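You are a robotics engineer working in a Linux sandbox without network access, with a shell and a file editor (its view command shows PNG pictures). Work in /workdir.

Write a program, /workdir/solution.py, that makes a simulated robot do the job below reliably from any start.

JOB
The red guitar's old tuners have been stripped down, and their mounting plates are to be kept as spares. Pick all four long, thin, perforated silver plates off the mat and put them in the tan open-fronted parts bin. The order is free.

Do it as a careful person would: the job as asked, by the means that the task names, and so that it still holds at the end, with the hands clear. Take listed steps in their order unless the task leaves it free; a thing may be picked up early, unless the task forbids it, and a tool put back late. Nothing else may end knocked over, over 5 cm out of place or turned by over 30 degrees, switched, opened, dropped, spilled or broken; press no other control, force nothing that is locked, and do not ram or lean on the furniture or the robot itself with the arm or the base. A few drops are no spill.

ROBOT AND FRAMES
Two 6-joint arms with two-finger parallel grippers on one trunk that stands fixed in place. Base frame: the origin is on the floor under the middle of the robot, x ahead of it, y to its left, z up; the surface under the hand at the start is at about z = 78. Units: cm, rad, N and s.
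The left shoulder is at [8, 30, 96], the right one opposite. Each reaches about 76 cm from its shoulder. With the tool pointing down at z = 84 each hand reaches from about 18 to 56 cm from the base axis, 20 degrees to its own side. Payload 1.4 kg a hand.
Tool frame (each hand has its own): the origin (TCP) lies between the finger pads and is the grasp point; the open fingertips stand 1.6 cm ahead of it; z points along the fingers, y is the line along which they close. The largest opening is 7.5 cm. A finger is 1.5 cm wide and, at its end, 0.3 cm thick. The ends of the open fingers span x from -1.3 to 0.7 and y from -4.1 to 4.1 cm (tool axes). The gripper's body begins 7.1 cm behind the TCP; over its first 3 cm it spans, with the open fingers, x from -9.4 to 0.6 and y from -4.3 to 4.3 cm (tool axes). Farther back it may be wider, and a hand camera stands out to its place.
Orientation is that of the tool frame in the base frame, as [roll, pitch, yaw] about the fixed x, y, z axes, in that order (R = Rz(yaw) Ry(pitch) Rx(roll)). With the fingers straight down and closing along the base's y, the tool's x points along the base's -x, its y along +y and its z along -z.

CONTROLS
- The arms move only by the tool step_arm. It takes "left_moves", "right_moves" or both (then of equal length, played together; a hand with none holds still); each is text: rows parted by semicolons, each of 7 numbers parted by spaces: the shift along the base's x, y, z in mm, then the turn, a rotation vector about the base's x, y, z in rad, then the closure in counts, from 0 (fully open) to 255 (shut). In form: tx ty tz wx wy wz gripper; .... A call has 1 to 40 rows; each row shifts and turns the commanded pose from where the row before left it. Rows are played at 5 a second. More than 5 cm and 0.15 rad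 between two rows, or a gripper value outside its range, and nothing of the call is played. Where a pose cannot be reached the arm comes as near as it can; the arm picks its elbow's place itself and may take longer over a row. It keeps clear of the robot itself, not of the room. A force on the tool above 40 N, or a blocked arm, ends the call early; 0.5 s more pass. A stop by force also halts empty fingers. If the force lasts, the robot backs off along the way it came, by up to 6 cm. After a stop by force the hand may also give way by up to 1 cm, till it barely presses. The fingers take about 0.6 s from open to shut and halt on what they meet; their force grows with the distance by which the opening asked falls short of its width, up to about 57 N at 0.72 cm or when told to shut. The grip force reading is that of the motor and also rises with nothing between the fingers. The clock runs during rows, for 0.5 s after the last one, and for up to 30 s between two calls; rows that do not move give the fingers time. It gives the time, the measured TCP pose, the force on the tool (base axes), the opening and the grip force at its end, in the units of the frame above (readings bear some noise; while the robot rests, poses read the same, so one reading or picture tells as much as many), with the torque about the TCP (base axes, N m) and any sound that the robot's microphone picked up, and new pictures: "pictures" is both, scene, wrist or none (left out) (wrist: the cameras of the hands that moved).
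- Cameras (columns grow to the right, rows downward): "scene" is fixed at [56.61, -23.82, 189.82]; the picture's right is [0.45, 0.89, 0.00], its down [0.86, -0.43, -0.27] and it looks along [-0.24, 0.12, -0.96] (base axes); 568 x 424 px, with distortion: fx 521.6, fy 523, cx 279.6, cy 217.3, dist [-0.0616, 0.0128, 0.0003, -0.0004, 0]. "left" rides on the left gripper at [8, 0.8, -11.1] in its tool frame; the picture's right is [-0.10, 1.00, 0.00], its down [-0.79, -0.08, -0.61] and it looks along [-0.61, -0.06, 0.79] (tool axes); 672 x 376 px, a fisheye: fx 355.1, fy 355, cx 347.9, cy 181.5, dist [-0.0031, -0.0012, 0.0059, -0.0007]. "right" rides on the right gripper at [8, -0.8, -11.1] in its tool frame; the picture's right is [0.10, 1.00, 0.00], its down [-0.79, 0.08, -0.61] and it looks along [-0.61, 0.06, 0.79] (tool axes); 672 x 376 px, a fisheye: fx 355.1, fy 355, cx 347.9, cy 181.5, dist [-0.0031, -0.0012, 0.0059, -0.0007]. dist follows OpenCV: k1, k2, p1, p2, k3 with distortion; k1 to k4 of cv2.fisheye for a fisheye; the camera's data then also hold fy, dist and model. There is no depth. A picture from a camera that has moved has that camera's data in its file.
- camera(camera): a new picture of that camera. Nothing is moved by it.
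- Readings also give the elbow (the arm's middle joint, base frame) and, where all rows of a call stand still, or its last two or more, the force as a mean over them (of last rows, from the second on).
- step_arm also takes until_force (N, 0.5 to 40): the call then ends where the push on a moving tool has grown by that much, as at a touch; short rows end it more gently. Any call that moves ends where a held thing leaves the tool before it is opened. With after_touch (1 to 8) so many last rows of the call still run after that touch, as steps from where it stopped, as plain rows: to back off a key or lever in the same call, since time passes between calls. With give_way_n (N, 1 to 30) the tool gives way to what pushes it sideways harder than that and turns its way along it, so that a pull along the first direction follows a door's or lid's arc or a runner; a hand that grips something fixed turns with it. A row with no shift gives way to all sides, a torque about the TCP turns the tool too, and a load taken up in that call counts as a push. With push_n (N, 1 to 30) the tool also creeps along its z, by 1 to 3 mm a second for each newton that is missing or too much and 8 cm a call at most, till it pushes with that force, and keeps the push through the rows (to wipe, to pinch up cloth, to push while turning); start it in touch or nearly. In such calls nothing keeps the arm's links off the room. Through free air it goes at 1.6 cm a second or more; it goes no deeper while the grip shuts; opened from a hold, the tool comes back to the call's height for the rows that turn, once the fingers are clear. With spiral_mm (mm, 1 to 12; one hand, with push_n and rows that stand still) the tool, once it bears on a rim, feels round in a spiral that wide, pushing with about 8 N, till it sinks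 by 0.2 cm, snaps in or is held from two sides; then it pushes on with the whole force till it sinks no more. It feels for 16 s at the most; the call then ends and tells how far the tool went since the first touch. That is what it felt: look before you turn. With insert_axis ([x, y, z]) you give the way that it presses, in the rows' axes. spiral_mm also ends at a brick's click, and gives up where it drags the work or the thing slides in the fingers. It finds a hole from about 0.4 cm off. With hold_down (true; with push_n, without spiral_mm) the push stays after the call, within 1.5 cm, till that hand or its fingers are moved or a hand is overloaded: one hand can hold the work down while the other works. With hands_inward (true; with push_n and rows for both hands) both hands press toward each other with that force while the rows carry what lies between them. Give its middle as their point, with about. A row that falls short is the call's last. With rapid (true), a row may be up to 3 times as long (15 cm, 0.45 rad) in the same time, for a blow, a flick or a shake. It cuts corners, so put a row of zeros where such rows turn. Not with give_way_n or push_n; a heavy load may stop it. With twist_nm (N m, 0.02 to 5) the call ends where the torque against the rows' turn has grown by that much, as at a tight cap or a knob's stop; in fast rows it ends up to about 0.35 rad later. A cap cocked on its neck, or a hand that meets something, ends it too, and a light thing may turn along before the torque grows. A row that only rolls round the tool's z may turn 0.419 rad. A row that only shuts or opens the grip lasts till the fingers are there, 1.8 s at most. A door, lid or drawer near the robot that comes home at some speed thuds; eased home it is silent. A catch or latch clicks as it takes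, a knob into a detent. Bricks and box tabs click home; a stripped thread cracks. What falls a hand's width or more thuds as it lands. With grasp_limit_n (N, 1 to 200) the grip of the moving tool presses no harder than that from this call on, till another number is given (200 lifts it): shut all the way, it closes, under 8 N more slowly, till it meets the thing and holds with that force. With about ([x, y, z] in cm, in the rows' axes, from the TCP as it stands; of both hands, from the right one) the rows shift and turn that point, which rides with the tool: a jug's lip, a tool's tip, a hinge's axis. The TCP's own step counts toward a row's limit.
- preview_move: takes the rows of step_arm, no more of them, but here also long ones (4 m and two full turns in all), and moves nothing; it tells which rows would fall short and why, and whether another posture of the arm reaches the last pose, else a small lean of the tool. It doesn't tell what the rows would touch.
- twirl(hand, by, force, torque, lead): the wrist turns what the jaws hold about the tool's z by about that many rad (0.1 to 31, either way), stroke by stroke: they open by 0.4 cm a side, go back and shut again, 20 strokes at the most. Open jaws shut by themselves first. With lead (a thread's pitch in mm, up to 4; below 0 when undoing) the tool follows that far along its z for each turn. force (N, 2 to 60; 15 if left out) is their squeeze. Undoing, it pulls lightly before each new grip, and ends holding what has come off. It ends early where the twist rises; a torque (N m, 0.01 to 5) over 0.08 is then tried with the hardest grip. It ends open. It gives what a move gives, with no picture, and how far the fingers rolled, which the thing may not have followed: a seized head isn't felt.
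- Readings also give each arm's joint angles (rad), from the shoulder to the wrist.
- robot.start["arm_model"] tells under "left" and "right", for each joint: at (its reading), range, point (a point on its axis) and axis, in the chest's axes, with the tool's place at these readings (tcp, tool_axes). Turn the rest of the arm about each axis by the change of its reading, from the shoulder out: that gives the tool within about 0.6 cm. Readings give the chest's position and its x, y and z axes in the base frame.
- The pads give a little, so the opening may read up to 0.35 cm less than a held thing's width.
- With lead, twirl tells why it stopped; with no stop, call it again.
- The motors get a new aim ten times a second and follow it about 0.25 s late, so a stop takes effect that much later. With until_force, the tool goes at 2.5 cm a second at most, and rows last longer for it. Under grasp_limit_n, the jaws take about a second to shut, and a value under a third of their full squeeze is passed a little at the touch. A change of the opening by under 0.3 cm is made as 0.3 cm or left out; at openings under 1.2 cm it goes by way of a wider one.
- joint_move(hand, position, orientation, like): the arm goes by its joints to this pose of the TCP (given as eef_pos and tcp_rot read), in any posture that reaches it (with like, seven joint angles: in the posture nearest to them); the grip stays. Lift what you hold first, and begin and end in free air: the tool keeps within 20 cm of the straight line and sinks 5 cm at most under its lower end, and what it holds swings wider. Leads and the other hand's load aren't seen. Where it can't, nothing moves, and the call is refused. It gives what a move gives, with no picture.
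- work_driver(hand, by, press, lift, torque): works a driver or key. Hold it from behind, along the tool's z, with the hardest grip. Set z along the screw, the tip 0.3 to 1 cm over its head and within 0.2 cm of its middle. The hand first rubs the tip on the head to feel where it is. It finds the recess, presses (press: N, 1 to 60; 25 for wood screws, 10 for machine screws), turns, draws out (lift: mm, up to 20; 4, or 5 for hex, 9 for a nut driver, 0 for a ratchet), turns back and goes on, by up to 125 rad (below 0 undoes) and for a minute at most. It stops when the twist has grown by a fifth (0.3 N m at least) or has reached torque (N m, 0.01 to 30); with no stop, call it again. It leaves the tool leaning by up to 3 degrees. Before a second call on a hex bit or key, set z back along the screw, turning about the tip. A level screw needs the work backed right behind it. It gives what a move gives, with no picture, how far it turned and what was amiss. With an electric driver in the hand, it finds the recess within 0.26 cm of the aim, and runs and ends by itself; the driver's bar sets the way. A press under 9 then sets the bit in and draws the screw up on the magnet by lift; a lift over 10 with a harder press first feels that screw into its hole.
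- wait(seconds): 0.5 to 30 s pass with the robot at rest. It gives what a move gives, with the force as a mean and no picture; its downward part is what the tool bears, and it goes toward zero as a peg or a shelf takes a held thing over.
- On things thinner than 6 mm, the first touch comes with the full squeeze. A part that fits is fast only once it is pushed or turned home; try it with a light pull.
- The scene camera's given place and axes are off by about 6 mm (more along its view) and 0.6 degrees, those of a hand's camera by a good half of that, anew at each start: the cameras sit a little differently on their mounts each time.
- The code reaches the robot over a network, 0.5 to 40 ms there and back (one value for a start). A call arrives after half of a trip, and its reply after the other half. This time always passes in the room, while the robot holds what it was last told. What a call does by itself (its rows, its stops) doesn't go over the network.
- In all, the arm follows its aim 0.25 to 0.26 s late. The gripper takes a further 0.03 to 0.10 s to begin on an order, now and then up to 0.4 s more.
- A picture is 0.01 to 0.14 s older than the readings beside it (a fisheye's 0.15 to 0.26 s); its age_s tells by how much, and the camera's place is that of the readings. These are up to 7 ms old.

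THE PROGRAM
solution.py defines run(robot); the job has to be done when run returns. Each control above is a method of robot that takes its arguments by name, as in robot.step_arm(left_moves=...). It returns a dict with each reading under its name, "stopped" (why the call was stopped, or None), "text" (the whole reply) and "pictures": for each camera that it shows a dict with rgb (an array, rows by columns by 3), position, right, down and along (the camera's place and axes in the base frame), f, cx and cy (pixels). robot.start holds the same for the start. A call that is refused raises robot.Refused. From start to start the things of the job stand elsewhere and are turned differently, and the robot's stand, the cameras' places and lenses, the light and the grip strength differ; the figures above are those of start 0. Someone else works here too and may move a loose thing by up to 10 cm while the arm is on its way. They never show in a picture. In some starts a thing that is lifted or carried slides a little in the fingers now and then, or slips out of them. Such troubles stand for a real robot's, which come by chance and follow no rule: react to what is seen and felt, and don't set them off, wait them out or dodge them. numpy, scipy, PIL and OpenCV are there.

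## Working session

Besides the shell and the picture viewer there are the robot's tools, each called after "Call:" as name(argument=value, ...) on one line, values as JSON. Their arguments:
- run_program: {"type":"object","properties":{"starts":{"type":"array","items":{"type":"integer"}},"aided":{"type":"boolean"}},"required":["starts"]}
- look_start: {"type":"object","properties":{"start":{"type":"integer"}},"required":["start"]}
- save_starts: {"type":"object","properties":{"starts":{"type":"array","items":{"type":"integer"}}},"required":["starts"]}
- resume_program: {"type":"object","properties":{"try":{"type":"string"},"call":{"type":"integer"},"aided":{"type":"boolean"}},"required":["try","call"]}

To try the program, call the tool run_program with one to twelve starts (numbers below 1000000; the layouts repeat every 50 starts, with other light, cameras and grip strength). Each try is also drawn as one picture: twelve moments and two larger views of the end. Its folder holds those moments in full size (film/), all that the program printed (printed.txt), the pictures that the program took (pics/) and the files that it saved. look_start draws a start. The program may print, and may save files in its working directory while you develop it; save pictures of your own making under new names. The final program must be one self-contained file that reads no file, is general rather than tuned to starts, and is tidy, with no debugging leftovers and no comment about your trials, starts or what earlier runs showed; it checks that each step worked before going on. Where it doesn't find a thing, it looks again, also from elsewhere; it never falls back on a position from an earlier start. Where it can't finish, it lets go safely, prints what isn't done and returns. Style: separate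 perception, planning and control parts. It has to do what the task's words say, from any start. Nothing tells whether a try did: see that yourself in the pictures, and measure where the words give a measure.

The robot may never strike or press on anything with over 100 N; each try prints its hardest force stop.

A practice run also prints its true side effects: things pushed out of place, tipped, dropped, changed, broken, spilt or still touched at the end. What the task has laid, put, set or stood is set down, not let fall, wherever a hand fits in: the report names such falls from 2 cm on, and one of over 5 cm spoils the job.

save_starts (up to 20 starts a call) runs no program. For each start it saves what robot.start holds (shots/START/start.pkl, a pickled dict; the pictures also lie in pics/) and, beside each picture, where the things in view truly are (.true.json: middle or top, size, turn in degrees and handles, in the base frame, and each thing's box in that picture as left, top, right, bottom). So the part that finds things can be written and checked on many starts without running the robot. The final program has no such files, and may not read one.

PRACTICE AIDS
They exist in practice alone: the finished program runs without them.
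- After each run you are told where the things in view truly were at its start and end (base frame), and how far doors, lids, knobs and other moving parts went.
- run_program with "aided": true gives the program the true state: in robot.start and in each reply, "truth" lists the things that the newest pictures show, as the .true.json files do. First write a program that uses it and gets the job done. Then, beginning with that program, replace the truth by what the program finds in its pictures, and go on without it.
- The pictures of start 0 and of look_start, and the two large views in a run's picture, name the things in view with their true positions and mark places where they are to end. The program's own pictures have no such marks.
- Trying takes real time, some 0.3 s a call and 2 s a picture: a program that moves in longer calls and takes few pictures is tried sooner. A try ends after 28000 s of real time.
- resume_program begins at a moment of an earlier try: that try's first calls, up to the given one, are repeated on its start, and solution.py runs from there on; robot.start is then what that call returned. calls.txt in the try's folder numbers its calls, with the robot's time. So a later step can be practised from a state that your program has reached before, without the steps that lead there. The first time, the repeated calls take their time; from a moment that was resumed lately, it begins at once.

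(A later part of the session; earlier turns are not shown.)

```bash
cd /workdir; ls; wc -l dev/p?.py solution.py; cat dev/build.sh; cat dev/hooks.py
```

```text
dev
pics
runs
shots
solution.py
start0
   225 dev/p1.py
   527 dev/p2.py
   495 dev/p3.py
   416 dev/p4.py
  1737 solution.py
  3400 total
#!/bin/sh
# dev/build.sh [dev|final] [extra files]
cd /workdir; m=$1; shift
cat dev/p1.py dev/p2.py dev/p3.py dev/p4.py > solution.py
[ "$m" = final ] || cat dev/hooks.py "$@" >> solution.py
python3 -c "import ast;ast.parse(open('/workdir/solution.py').read())"


# ---- dev hooks --------------------------------------------------------------
import pickle as _pickle, time as _time
np.set_printoptions(precision=2, suppress=True, linewidth=220)
_log = open("log.txt", "w"); _looks = []; _state = {"t": 0, "truth": None, "calls": 0}
def _say(*a): print("%5.1f #%d" % (_state["t"], _state["calls"]), *a, file=_log, flush=True)
_print = print
def _wrap(cls, name, after=None, before=None):
    inner = getattr(cls, name)
    def outer(self, *a, **k):
        if before: before(self, *a, **k)
        r = inner(self, *a, **k)
        if after: after(self, r, *a, **k)
        return r
    setattr(cls, name, outer)
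def _read(self, r, reply):
    _state["t"] = reply["t"]; _state["reply"] = reply
    if reply.get("stopped"): _say("STOP", reply["text"][:300].replace("\n", " / "), reply["stopped"])
    elif "short" in reply["text"] or "reach" in reply["text"]: _say("TEXT", [l for l in reply["text"].split("\n") if "short" in l or "reach" in l])
_wrap(Hand, "read", _read)
def _look(self, r, bench, *a):
    ov, taken = r, _state["reply"]["pictures"]
    d = step_between(self.arm.true_pose(self.joints, self.arm.error - ov.change * ov.convincing()), self.arm.true_pose(self.joints, self.arm.error + ov.change * (not ov.convincing())))
    _say("look%d" % len(_looks), self.side[0], "h%.1f" % self.height, "OK" if ov.convincing() else "BAD", "d", d[:3], "%.1f" % np.degrees(np.linalg.norm(d[3:])), "surp %.1f" % np.linalg.norm(ov.state), "mount", self.camera.SHIFTS[np.argmax(self.camera.scores)],
         *["%s%d:%.2f" % ("B" if t.is_bin else "", t.in_view, t.support) for t in ov.outlines if t.in_view])
    im = ov.view.lens["rgb"][:, :, ::-1].copy()
    for t in ov.outlines:
        for u in t.edges(ov.view, ov.camera, t.found, ov.bin_pose)[1]: cv2.circle(im, tuple(int(round(x)) for x in u), 1, (0, 0, 255), -1)
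    cv2.imwrite("look%02d.jpg" % len(_looks), im)
    _looks.append(dict(side=self.side, pictures=taken, joints=self.joints, opening=self.opening, load=self.load, error=self.arm.error.copy(), cov=self.arm.covariance.copy(), change=ov.change, ok=ov.convincing(),
                       bin=bench.bin, plates=[t.pose for t in ov.outlines[1:]], truth=_state["reply"].get("truth")))
_wrap(Hand, "look", _look)
def _rebase(self):
    off = self.command - self.joints - JOINT_SAG - self.lead
    if np.abs(off).max() > 0.006: _say("rebase", off * 100)
_wrap(Hand, "rebase", None, _rebase)
_moved = bin_has_moved
def bin_has_moved(bench, view):
    before, now = (seen.from_above(seen.tan - np.median(seen.tan), MAT_Z + BIN_LIP) for seen in (bench.view, view))
    near = np.linalg.norm(map_points(MAT_Z) - bench.bin[:3, 3], axis=-1) < 28
    area = ((now > TAN_LEVEL + 0.08) & (cv2.dilate(filled(before > TAN_LEVEL, 3), disc(2)) == 0) & near).sum() * MAP_CELL ** 2
    if area > 0.3: _say("FRESH %.1f" % area)
    return _moved(bench, view)
def _tip(h): return apply(h.pose, FINGERTIP[None])[0]
_wrap(Hand, "settle", lambda s, r, pose: _say("settled", _tip(s) - apply(pose, FINGERTIP[None])[0], "%.1f" % np.degrees(gap_between(s.pose, pose)[1])))
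_wrap(Hand, "press_down", lambda s, r, d: _say("pressed h%.2f" % s.height, "over %.2f" % (s.pose[2, 3] - s.arm.true_pose(s.command - JOINT_SAG)[2, 3]), "slid", (_tip(s) - _state["tip"])[:2], "F", _state["reply"][s.side + "_ft_force"]),
      lambda s, d: _state.update(tip=_tip(s)))
_wrap(Hand, "set_opening", lambda s, r, o: _say("opening", o, s.opening))
def _survey(self, r):
    _say("survey", r and self.bench.bin[:2, 3], r and "%.0f" % np.degrees(yaw_of(self.bench.bin)), r and [(*p[:2, 3].round(1).tolist(), round(np.degrees(yaw_of(p)))) for p in self.bench.plates], "laid", self.laid)
_wrap(Job, "survey", _survey)
def _touch(self, hand, t):
    d = t.down; tip = apply(d, FINGERTIP[None])[0]
    _say("TOUCH", t.side, "rake %s" % t.slide[:2] if t.slide is not None else "", "plate", t.plate[:2, 3], "cost %.1f" % t.cost, "at", tip[:2] * np.sign(d[1, 1]), "pitch %.0f roll %.0f" % (np.degrees(np.arctan2(-d[2, 0], -d[2, 2])), np.degrees(d[2, 1])),
         "room %.1f slack %.2f" % (room_around(self.bench, t.plate @ t.way, hand_points(t.opening)).min(), hand.arm.slack_at(t.plate @ d)))
_wrap(Job, "go_down", None, _touch); _wrap(Job, "stage", None, lambda s, h, t: (_say("STAGE"), _touch(s, h, t)))
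_wrap(Job, "lay", None, lambda s, h, l: _say("LAY cost %.1f room %.1f" % (l.cost, room_around(s.bench, s.bench.bin @ l.way, hand_points(RELEASE_OPENING)).min()), "at", (l.way[0] @ h.load)[:3, 3]))
def print(*a, **k):
    if "file" not in k: _say("PRINT", *a)
    _print(*a, **k)
_run = run
def run(robot):
    t0 = _time.process_time()
    class Counted:
        start, Refused = robot.start, robot.Refused
        def __getattr__(self, name):
            def call(**k):
                _state["calls"] += 1
                return getattr(robot, name)(**k)
            return call
    try: _run(Counted())
    finally:
        _pickle.dump(_looks, open("looks.pkl", "wb")); _say("cpu %.0f" % (_time.process_time() - t0))
```

```bash
cd /workdir; cat dev/p4.py
```

```text
# =============================================================================
# Control
# =============================================================================

JOINT_FRICTION = np.array([0.003, 0.011, 0.009, 0.006, 0.006, 0.005])   # how far each joint trails
JOINT_SAG = np.array([0.0, 0.002, -0.007, 0.002, 0.0, 0.0])
PARKED = np.array([-1.4, 0.1, 1.7, 0.85, np.pi / 2, 0.0])       # swung outward, clear of the bench
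ASIDE = np.array([-0.3, 0.25, 1.6, 0.95, np.pi / 2, 0.0])       # out of view, but over the mat
LOOKOUTS = np.array([(swing, 0.2, 0.9, 1.45, np.pi / 2, 0.0) for swing in (0.3, -0.2)])
FAST, CAREFUL, SLOW = (3.0, 0.12), (1.2, 0.06), (0.5, 0.03)     # cm and rad a row
LONGEST_ROW = (4.5, 0.14)
ROWS_PER_CALL = 40
HELD_WIDTHS = (1.4, 2.1)
MOST_ROUNDS = 30


class Setback(Exception):
    """A step didn't work, so the hand withdraws and the bench is looked at anew."""


class Hand:
    """Moves one arm and its fingers, and keeps track of where they truly are."""

    def __init__(self, robot, side):
        self.robot, self.side = robot, side
        self.arm, self.camera = Kinematics(robot.start, side), HandCamera()
        self.read(robot.start)
        self.command = self.last_look = self.joints
        self.asked_opening = self.opening
        self.load = None            # the held plate's pose in the tool frame
        self.located = False        # whether a look has shown how the arm's readings err
        self.setbacks = 0           # in a row

    def read(self, reply):
        self.joints = np.delete(reply[f"{self.side}_joint angles"], 2)
        self.opening = reply[f"{self.side}_gripper_width"]
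        picture = reply["pictures"].get(self.side)
        if picture and not self.holds_plate():
            self.camera.learn(picture, self.arm.forward(self.joints), self.opening)

    @property
    def pose(self):
        return self.arm.true_pose(self.joints)

    @property
    def points(self):
        return hand_points(self.opening, self.load)

    @property
    def height(self):
        """How far the lowest point of the hand or its load is over the mat."""
        return lowest_z(self.pose, self.points) - MAT_Z

    @property
    def lead(self):
        """How far the command is ahead of the joints, of what friction can hold back."""
        limit = 1.6 * JOINT_FRICTION
        return np.clip(self.command - self.joints - JOINT_SAG, -limit, limit)

    def holds_plate(self):
        return HELD_WIDTHS[0] < self.opening < HELD_WIDTHS[1]

    # ---- Moving -------------------------------------------------------------

    def rows_for(self, commands):
        """The text of the rows that lead from the present command through these."""
        closure = round(255 * (1 - min(self.asked_opening / FULL_OPENING, 1)))
        poses = self.arm.forward(np.vstack([self.command, commands]))
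        steps = [step_between(*pair) * (10, 10, 10, 1, 1, 1) for pair in zip(poses, poses[1:])]
        return "; ".join(" ".join(f"{value:.5f}" for value in step) + f" {closure}"
                         for step in steps)

    def play(self, commands, **options):
        """Plays a row for each of these joint commands, or more where one would be too long."""
        path = np.vstack([self.command, np.clip(commands, self.arm.low, self.arm.high - 0.005)])
        counts = self.row_counts(path, LONGEST_ROW).astype(int) + 1
        commands = np.vstack([np.linspace(first, last, count + 1)[1:]
                              for first, last, count in zip(path, path[1:], counts)])
        for start in range(0, len(commands), ROWS_PER_CALL):
            part = commands[start:start + ROWS_PER_CALL]
            reply = self.robot.step_arm(**{f"{self.side}_moves": self.rows_for(part)}, **options)
            self.read(reply)
            trouble = reply["stopped"]
            if not trouble and np.abs(part[-1] - self.joints).max() > 0.12:
                trouble = "the arm fell short of its aim"
            self.command = self.joints if trouble else part[-1]
            if self.load is not None and not self.holds_plate():
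                self.load, trouble = None, "the plate has left the fingers"
            if trouble:
                raise Setback(trouble)
        return reply

    def row_counts(self, path, pace):
        """How many rows, at this pace, each step of a joint path is worth."""
        poses = self.arm.forward(path)
        return np.array([max(np.divide(gap_between(*pair), pace))
                         for pair in zip(poses, poses[1:])])

    def follow(self, path, pace):
        """Goes through these joint readings, aiming ahead by as much as friction holds back."""
        path = densify(np.vstack([self.joints, path]), 8)
        progress = np.r_[0, np.cumsum(self.row_counts(path, pace) + 1e-6)]
        stops = np.linspace(0, progress[-1], int(progress[-1]) + 2)
        path = np.stack([np.interp(stops, progress, q) for q in path.T], 1)
        lead, commands = self.lead, []
        for joints, move in zip(path[1:], np.diff(path, axis=0)):
            lead = np.clip(lead + 3 * move, np.minimum(lead, -JOINT_FRICTION),
                           np.maximum(lead, JOINT_FRICTION))
            commands.append(joints + JOINT_SAG + lead)
        self.play(commands)

    def go(self, poses, pace):
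        self.follow(self.arm.joints_for(np.reshape(poses, (-1, 4, 4))), pace)

    def rebase(self):
        """In free air the command must lie near the readings, whatever rows have fallen short."""
        self.command = self.joints + JOINT_SAG + self.lead

    def cross_to(self, joints):
        """Goes to a posture through the free air above the bin."""
        self.rebase()
        if np.abs(joints - self.joints).max() > 0.03:
            self.follow(plan_crossing(self.arm, self.joints, joints, self.points), FAST)

    def settle(self, pose):
        """Brings the tool to this pose as nearly as friction lets it."""
        tips = shift(*FINGERTIP)
        for _ in range(4):
            distance, angle = gap_between(self.pose @ tips, pose @ tips)
            if distance < 0.22 and angle < 0.025:
                return
            self.go(pose, SLOW)
        if gap_between(self.pose @ tips, pose @ tips)[0] > 0.8:
            raise Setback("the fingertips don't come to their place")

    def press_down(self, expected_drop):
        """Lowers the tool until it bears lightly on something, about this far below."""
        start = self.pose
        self.go([shift(z=-share * expected_drop) @ start for share in (0.5, 1.0)], SLOW)
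        for _ in range(7):
            before = self.pose
            self.play([self.command + self.arm.joints_for(shift(z=-0.4) @ before) - self.joints])
            is_low = start[2, 3] - before[2, 3] > expected_drop - 0.7
            if is_low and before[2, 3] - self.pose[2, 3] < 0.17:
                return
        if start[2, 3] - self.pose[2, 3] > expected_drop + 1.5:
            raise Setback("nothing was felt under the hand")

    def set_opening(self, opening):
        self.asked_opening = opening
        self.play([self.command] * 3)

    # ---- Looking ------------------------------------------------------------

    def take_views(self):
        """Holds still in free air, and gives this hand's view and the scene camera's."""
        pictures = self.play([self.command] * 2, pictures="both")["pictures"]
        self.rebase()
        tool = self.arm.forward(self.joints)
        return (self.camera.view(pictures[self.side], tool, self.opening, self.load),
                View(pictures["scene"]))

    def look(self, bench):
        """Makes sure that the bin is in its place, corrects the arm's error, and gives the fit."""
        view, scene = self.take_views()
        if bin_has_moved(bench, scene):
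            raise Setback("the bin has been moved")
        travel = np.clip(np.abs(self.joints - self.last_look).max(), 0.15, 1.0)
        self.arm.covariance = self.arm.covariance + travel * np.diag(self.arm.ERROR_DRIFT ** 2)
        self.last_look = self.joints
        overlay = locate_hand(view, self.arm, self.joints, bench)
        if overlay.convincing():
            self.arm.error = self.arm.error + overlay.change
            self.arm.covariance = overlay.covariance
            view.camera, self.located = overlay.camera, True
        return overlay


class Job:
    """Takes the plates one by one, with both hands parked and a new survey between the steps."""

    def __init__(self, robot):
        self.robot = robot
        self.hands = {side: Hand(robot, side) for side in ("left", "right")}
        self.arms = [hand.arm for hand in self.hands.values()]
        self.bench = self.bin_hint = None
        self.laid = 0
        self.failures = []          # (side, tool pose) of touches that got no plate into the bin
        self.way_out = None         # the tool poses by which the working hand came down

    # ---- The job as a whole -------------------------------------------------

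    def run(self):
        """Does the job. Gives None, or the reason why it isn't finished."""
        for hand in self.hands.values():
            self.attempt(self.rise, hand)
        for hand in self.hands.values():
            if self.survey_thoroughly():
                self.attempt(self.calibrate, hand)
        for round_number in itertools.count():
            if not self.survey_thoroughly():
                return "the bin can't be found"
            if not self.bench.plates and self.laid >= PLATE_COUNT:
                return None
            if round_number == MOST_ROUNDS:
                return "too many attempts have failed"
            touch = plan_next(self.arms, self.bench, self.failures)
            if touch is None and self.laid + len(self.bench.plates) < PLATE_COUNT:
                self.search()
                touch = plan_next(self.arms, self.bench, self.failures)
            if touch is None:
                return "no hand gets at the rest" if self.bench.plates else "no more are found"
            self.work_on(touch)

    def work_on(self, touch):
        hand, laid_before = self.hands[touch.side], self.laid
        worked = self.attempt(self.fetch if touch.slide is None else self.rake, hand, touch)
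        if self.laid == laid_before:
            self.failures.append((touch.side, touch.plate @ touch.down))
        hand.setbacks = 0 if worked else hand.setbacks + 1
        if hand.setbacks >= 3 and self.survey():
            self.attempt(self.calibrate, hand)

    def attempt(self, step, hand, *arguments):
        """Runs a step, then parks the hand, whatever came of it. Tells whether the step worked."""
        try:
            step(hand, *arguments)
            return True
        except (Setback, self.robot.Refused) as setback:
            print(f"{hand.side} hand: {setback}")
            return False
        finally:
            self.withdraw(hand)

    def withdraw(self, hand):
        """Lets go of any plate on the mat or in the bin, climbs out and parks."""
        for _ in range(4):
            try:
                if hand.load is not None:
                    self.set_down_anyhow(hand)
                self.climb_out(hand)
                hand.cross_to(PARKED)
                return
            except (Setback, self.robot.Refused) as setback:
                print(f"{hand.side} hand, withdrawing: {setback}")

    def rise(self, hand):
        hand.asked_opening = PINCH_OPENING
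        hand.go(shift(z=max(TRAVEL_Z - MAT_Z + 1.5 - hand.height, 0.0)) @ hand.pose, FAST)

    # ---- Looking ------------------------------------------------------------

    def survey(self):
        """Renews the bench from a scene picture, and tells whether that showed the bin."""
        bench = survey(View(self.robot.camera(camera="scene")["pictures"]["scene"]), self.bin_hint)
        if bench:
            self.bench, self.bin_hint = bench, bench.bin
        return bench is not None

    def survey_thoroughly(self):
        """Like survey(), but the hands' cameras help to find the bin where it doesn't show."""
        for posture, hand in itertools.product(LOOKOUTS, self.hands.values()):
            if self.survey():
                return True
            self.attempt(self.look_for_bin, hand, posture)
        return self.survey()

    def look_for_bin(self, hand, posture):
        hand.cross_to(posture)
        self.bin_hint = find_bin(hand.take_views()[0])

    def calibrate(self, hand):
        """Finds out afresh how this arm's readings err, from a good view of the bench."""
        hand.arm.forget_error()
        hand.located, hand.setbacks = False, 0
        subjects = landmarks(self.bench)
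        for choice in (subjects, subjects[:1] + subjects[2::2], subjects[:1] + subjects[3::2]):
            hand.cross_to(plan_look(hand.arm, self.bench, choice))
            if hand.look(self.bench).convincing():
                return
        raise Setback("its camera doesn't show the bench as expected")

    def search(self):
        """Looks around the bin with the hands' cameras until one finds a plate."""
        known = len(self.bench.plates)
        for area in search_areas(self.bench):
            self.attempt(self.inspect, self.hands["left" if area[:, 1].mean() > 0 else "right"], area)
            if len(self.bench.plates) > known:
                return

    def inspect(self, hand, area):
        hand.cross_to(plan_look(hand.arm, self.bench, [area] * 4 + landmarks(self.bench)[:1]))
        for plate in find_plates(hand.look(self.bench).view, self.bench.bin):
            if all(gap_between(plate, other)[0] > 2.0 for other in self.bench.plates):
                self.bench.plates.append(plate)

    def track_plate(self, hand, index):
        """Takes a look, and updates the plate that the hand is going for. Gives its pose."""
        overlay = hand.look(self.bench)
        outline = overlay.outlines[1 + index]
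        if outline.in_view >= 25 and outline.support < 0.45:
            raise Setback("the plate isn't where it was")
        if overlay.convincing():
            self.bench.plates[index] = outline.found
        elif overlay.in_view() >= 40 or not hand.located:
            raise Setback("the bench doesn't look as it did")
        return self.bench.plates[index]

    # ---- Steps --------------------------------------------------------------

    def go_down(self, hand, touch):
        """Brings the fingertips onto the mat at the plate, following it by the hand's camera."""
        index = next(k for k, plate in enumerate(self.bench.plates)
                     if np.allclose(plate, touch.plate))
        hand.asked_opening = touch.opening
        hand.cross_to(hand.arm.joints_for(touch.plate @ touch.way[-1]))
        heights = touch.way[:, 2, 3] - touch.way[0, 2, 3]
        hover = max(1, np.argmin(np.abs(heights - 4.5)))
        for stretch in (slice(hover, None), slice(hover)):
            self.way_out = self.track_plate(hand, index) @ touch.way
            hand.go(self.way_out[stretch][::-1], CAREFUL)
        self.way_out = self.track_plate(hand, index) @ touch.way
        hand.settle(self.way_out[0])
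        hand.press_down(hand.height)
        return self.bench.plates.pop(index)

    def climb_out(self, hand):
        """Goes back up to travel height by the way that the hand came down."""
        if self.way_out is not None:
            above = self.way_out[self.way_out[:, 2, 3] > hand.pose[2, 3] + 0.3]
            if len(above):
                hand.go(above, CAREFUL)
            self.way_out = None

    def rake(self, hand, touch):
        """Slides a plate along the mat with shut fingertips."""
        slide = self.go_down(hand, touch)[:3, :3] @ touch.slide
        pressing = hand.pose[2, 3] - hand.arm.true_pose(hand.command - JOINT_SAG)[2, 3]
        start = shift(z=-max(pressing - 0.4, 0.4)) @ hand.pose
        try:
            hand.go(straight_way(start, shift(*slide) @ start, 1.0), SLOW)
        finally:
            way = way_up(hand.arm, self.bench, shift(*-0.05 * slide) @ hand.pose, hand.points)
            self.way_out = self.way_out if way is None else way

    def fetch(self, hand, touch):
        """Pinches a plate, and lays it in the bin or, if this grip won't do, nearer to hand."""
        plate = self.go_down(hand, touch)
        hand.set_opening(0.0)
        if not hand.holds_plate():
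            hand.set_opening(PINCH_OPENING)
            raise Setback("the fingers closed without the plate")
        hand.load = pinched_load(plate, hand.pose)
        self.climb_out(hand)
        laying = choose_laying(hand.arm, self.bench, hand.load, self.laid)
        cost = laying.cost if laying else np.inf
        staging = cost > RESTAGE_COST + 1.0 and plan_staging(self.arms, hand.arm, self.bench,
                                                             hand.load)
        if staging and staging.cost < cost + 2.0:
            self.stage(hand, staging)
        elif laying:
            self.lay(hand, laying)
        else:
            raise Setback("there is no way into the bin with this grip")

    def carry_to(self, hand, way):
        """Carries the plate to the top of a way down, and takes a look there."""
        hand.cross_to(hand.arm.joints_for(way[-1]))
        hand.look(self.bench)
        self.way_out = way

    def lay(self, hand, laying):
        """Lays the held plate on the bin's floor, or on the plates that lie there."""
        way = self.bench.bin @ laying.way
        self.carry_to(hand, way)
        heights = lowest_z(way, hand.points) - MAT_Z - BIN_FLOOR
        hand.go([*way[heights > 2.6][::-1], shift(z=2.0) @ way[0]], CAREFUL)
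        stack = 2 * PLATE_HALF[2] * min(self.laid // len(LANES), 1)
        self.laid += 1              # from here on, the plate ends in the bin even if it slips
        self.put_down(hand, hand.height - BIN_FLOOR - stack)

    def stage(self, hand, touch):
        """Sets the held plate down at a chosen place on the mat."""
        self.carry_to(hand, touch.plate @ touch.way)
        hand.go(self.way_out[::-1], CAREFUL)
        self.put_down(hand, hand.height)

    def put_down(self, hand, drop):
        hand.press_down(drop)
        hand.load = None
        hand.set_opening(RELEASE_OPENING)
        hand.go(shift(z=1.2) @ hand.pose, SLOW)

    def set_down_anyhow(self, hand):
        """Sets a held plate down after a setback: right there if it is low, else on free mat."""
        if hand.height > 2.5:
            self.climb_out(hand)
            hand.cross_to(ASIDE)
            self.survey()
            staging = plan_staging(self.arms, hand.arm, self.bench, hand.load)
            if staging:
                self.stage(hand, staging)
                return
            self.way_out = hand.pose[None]
        self.put_down(hand, hand.height)


def run(robot):
    job = Job(robot)
    trouble = job.run()
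    if trouble:
        print(f"Not done: {job.laid} of {PLATE_COUNT} plates were laid in the bin, and {trouble}.")
    else:
        print("All four plates were laid in the bin, and none is left on the mat.")
```

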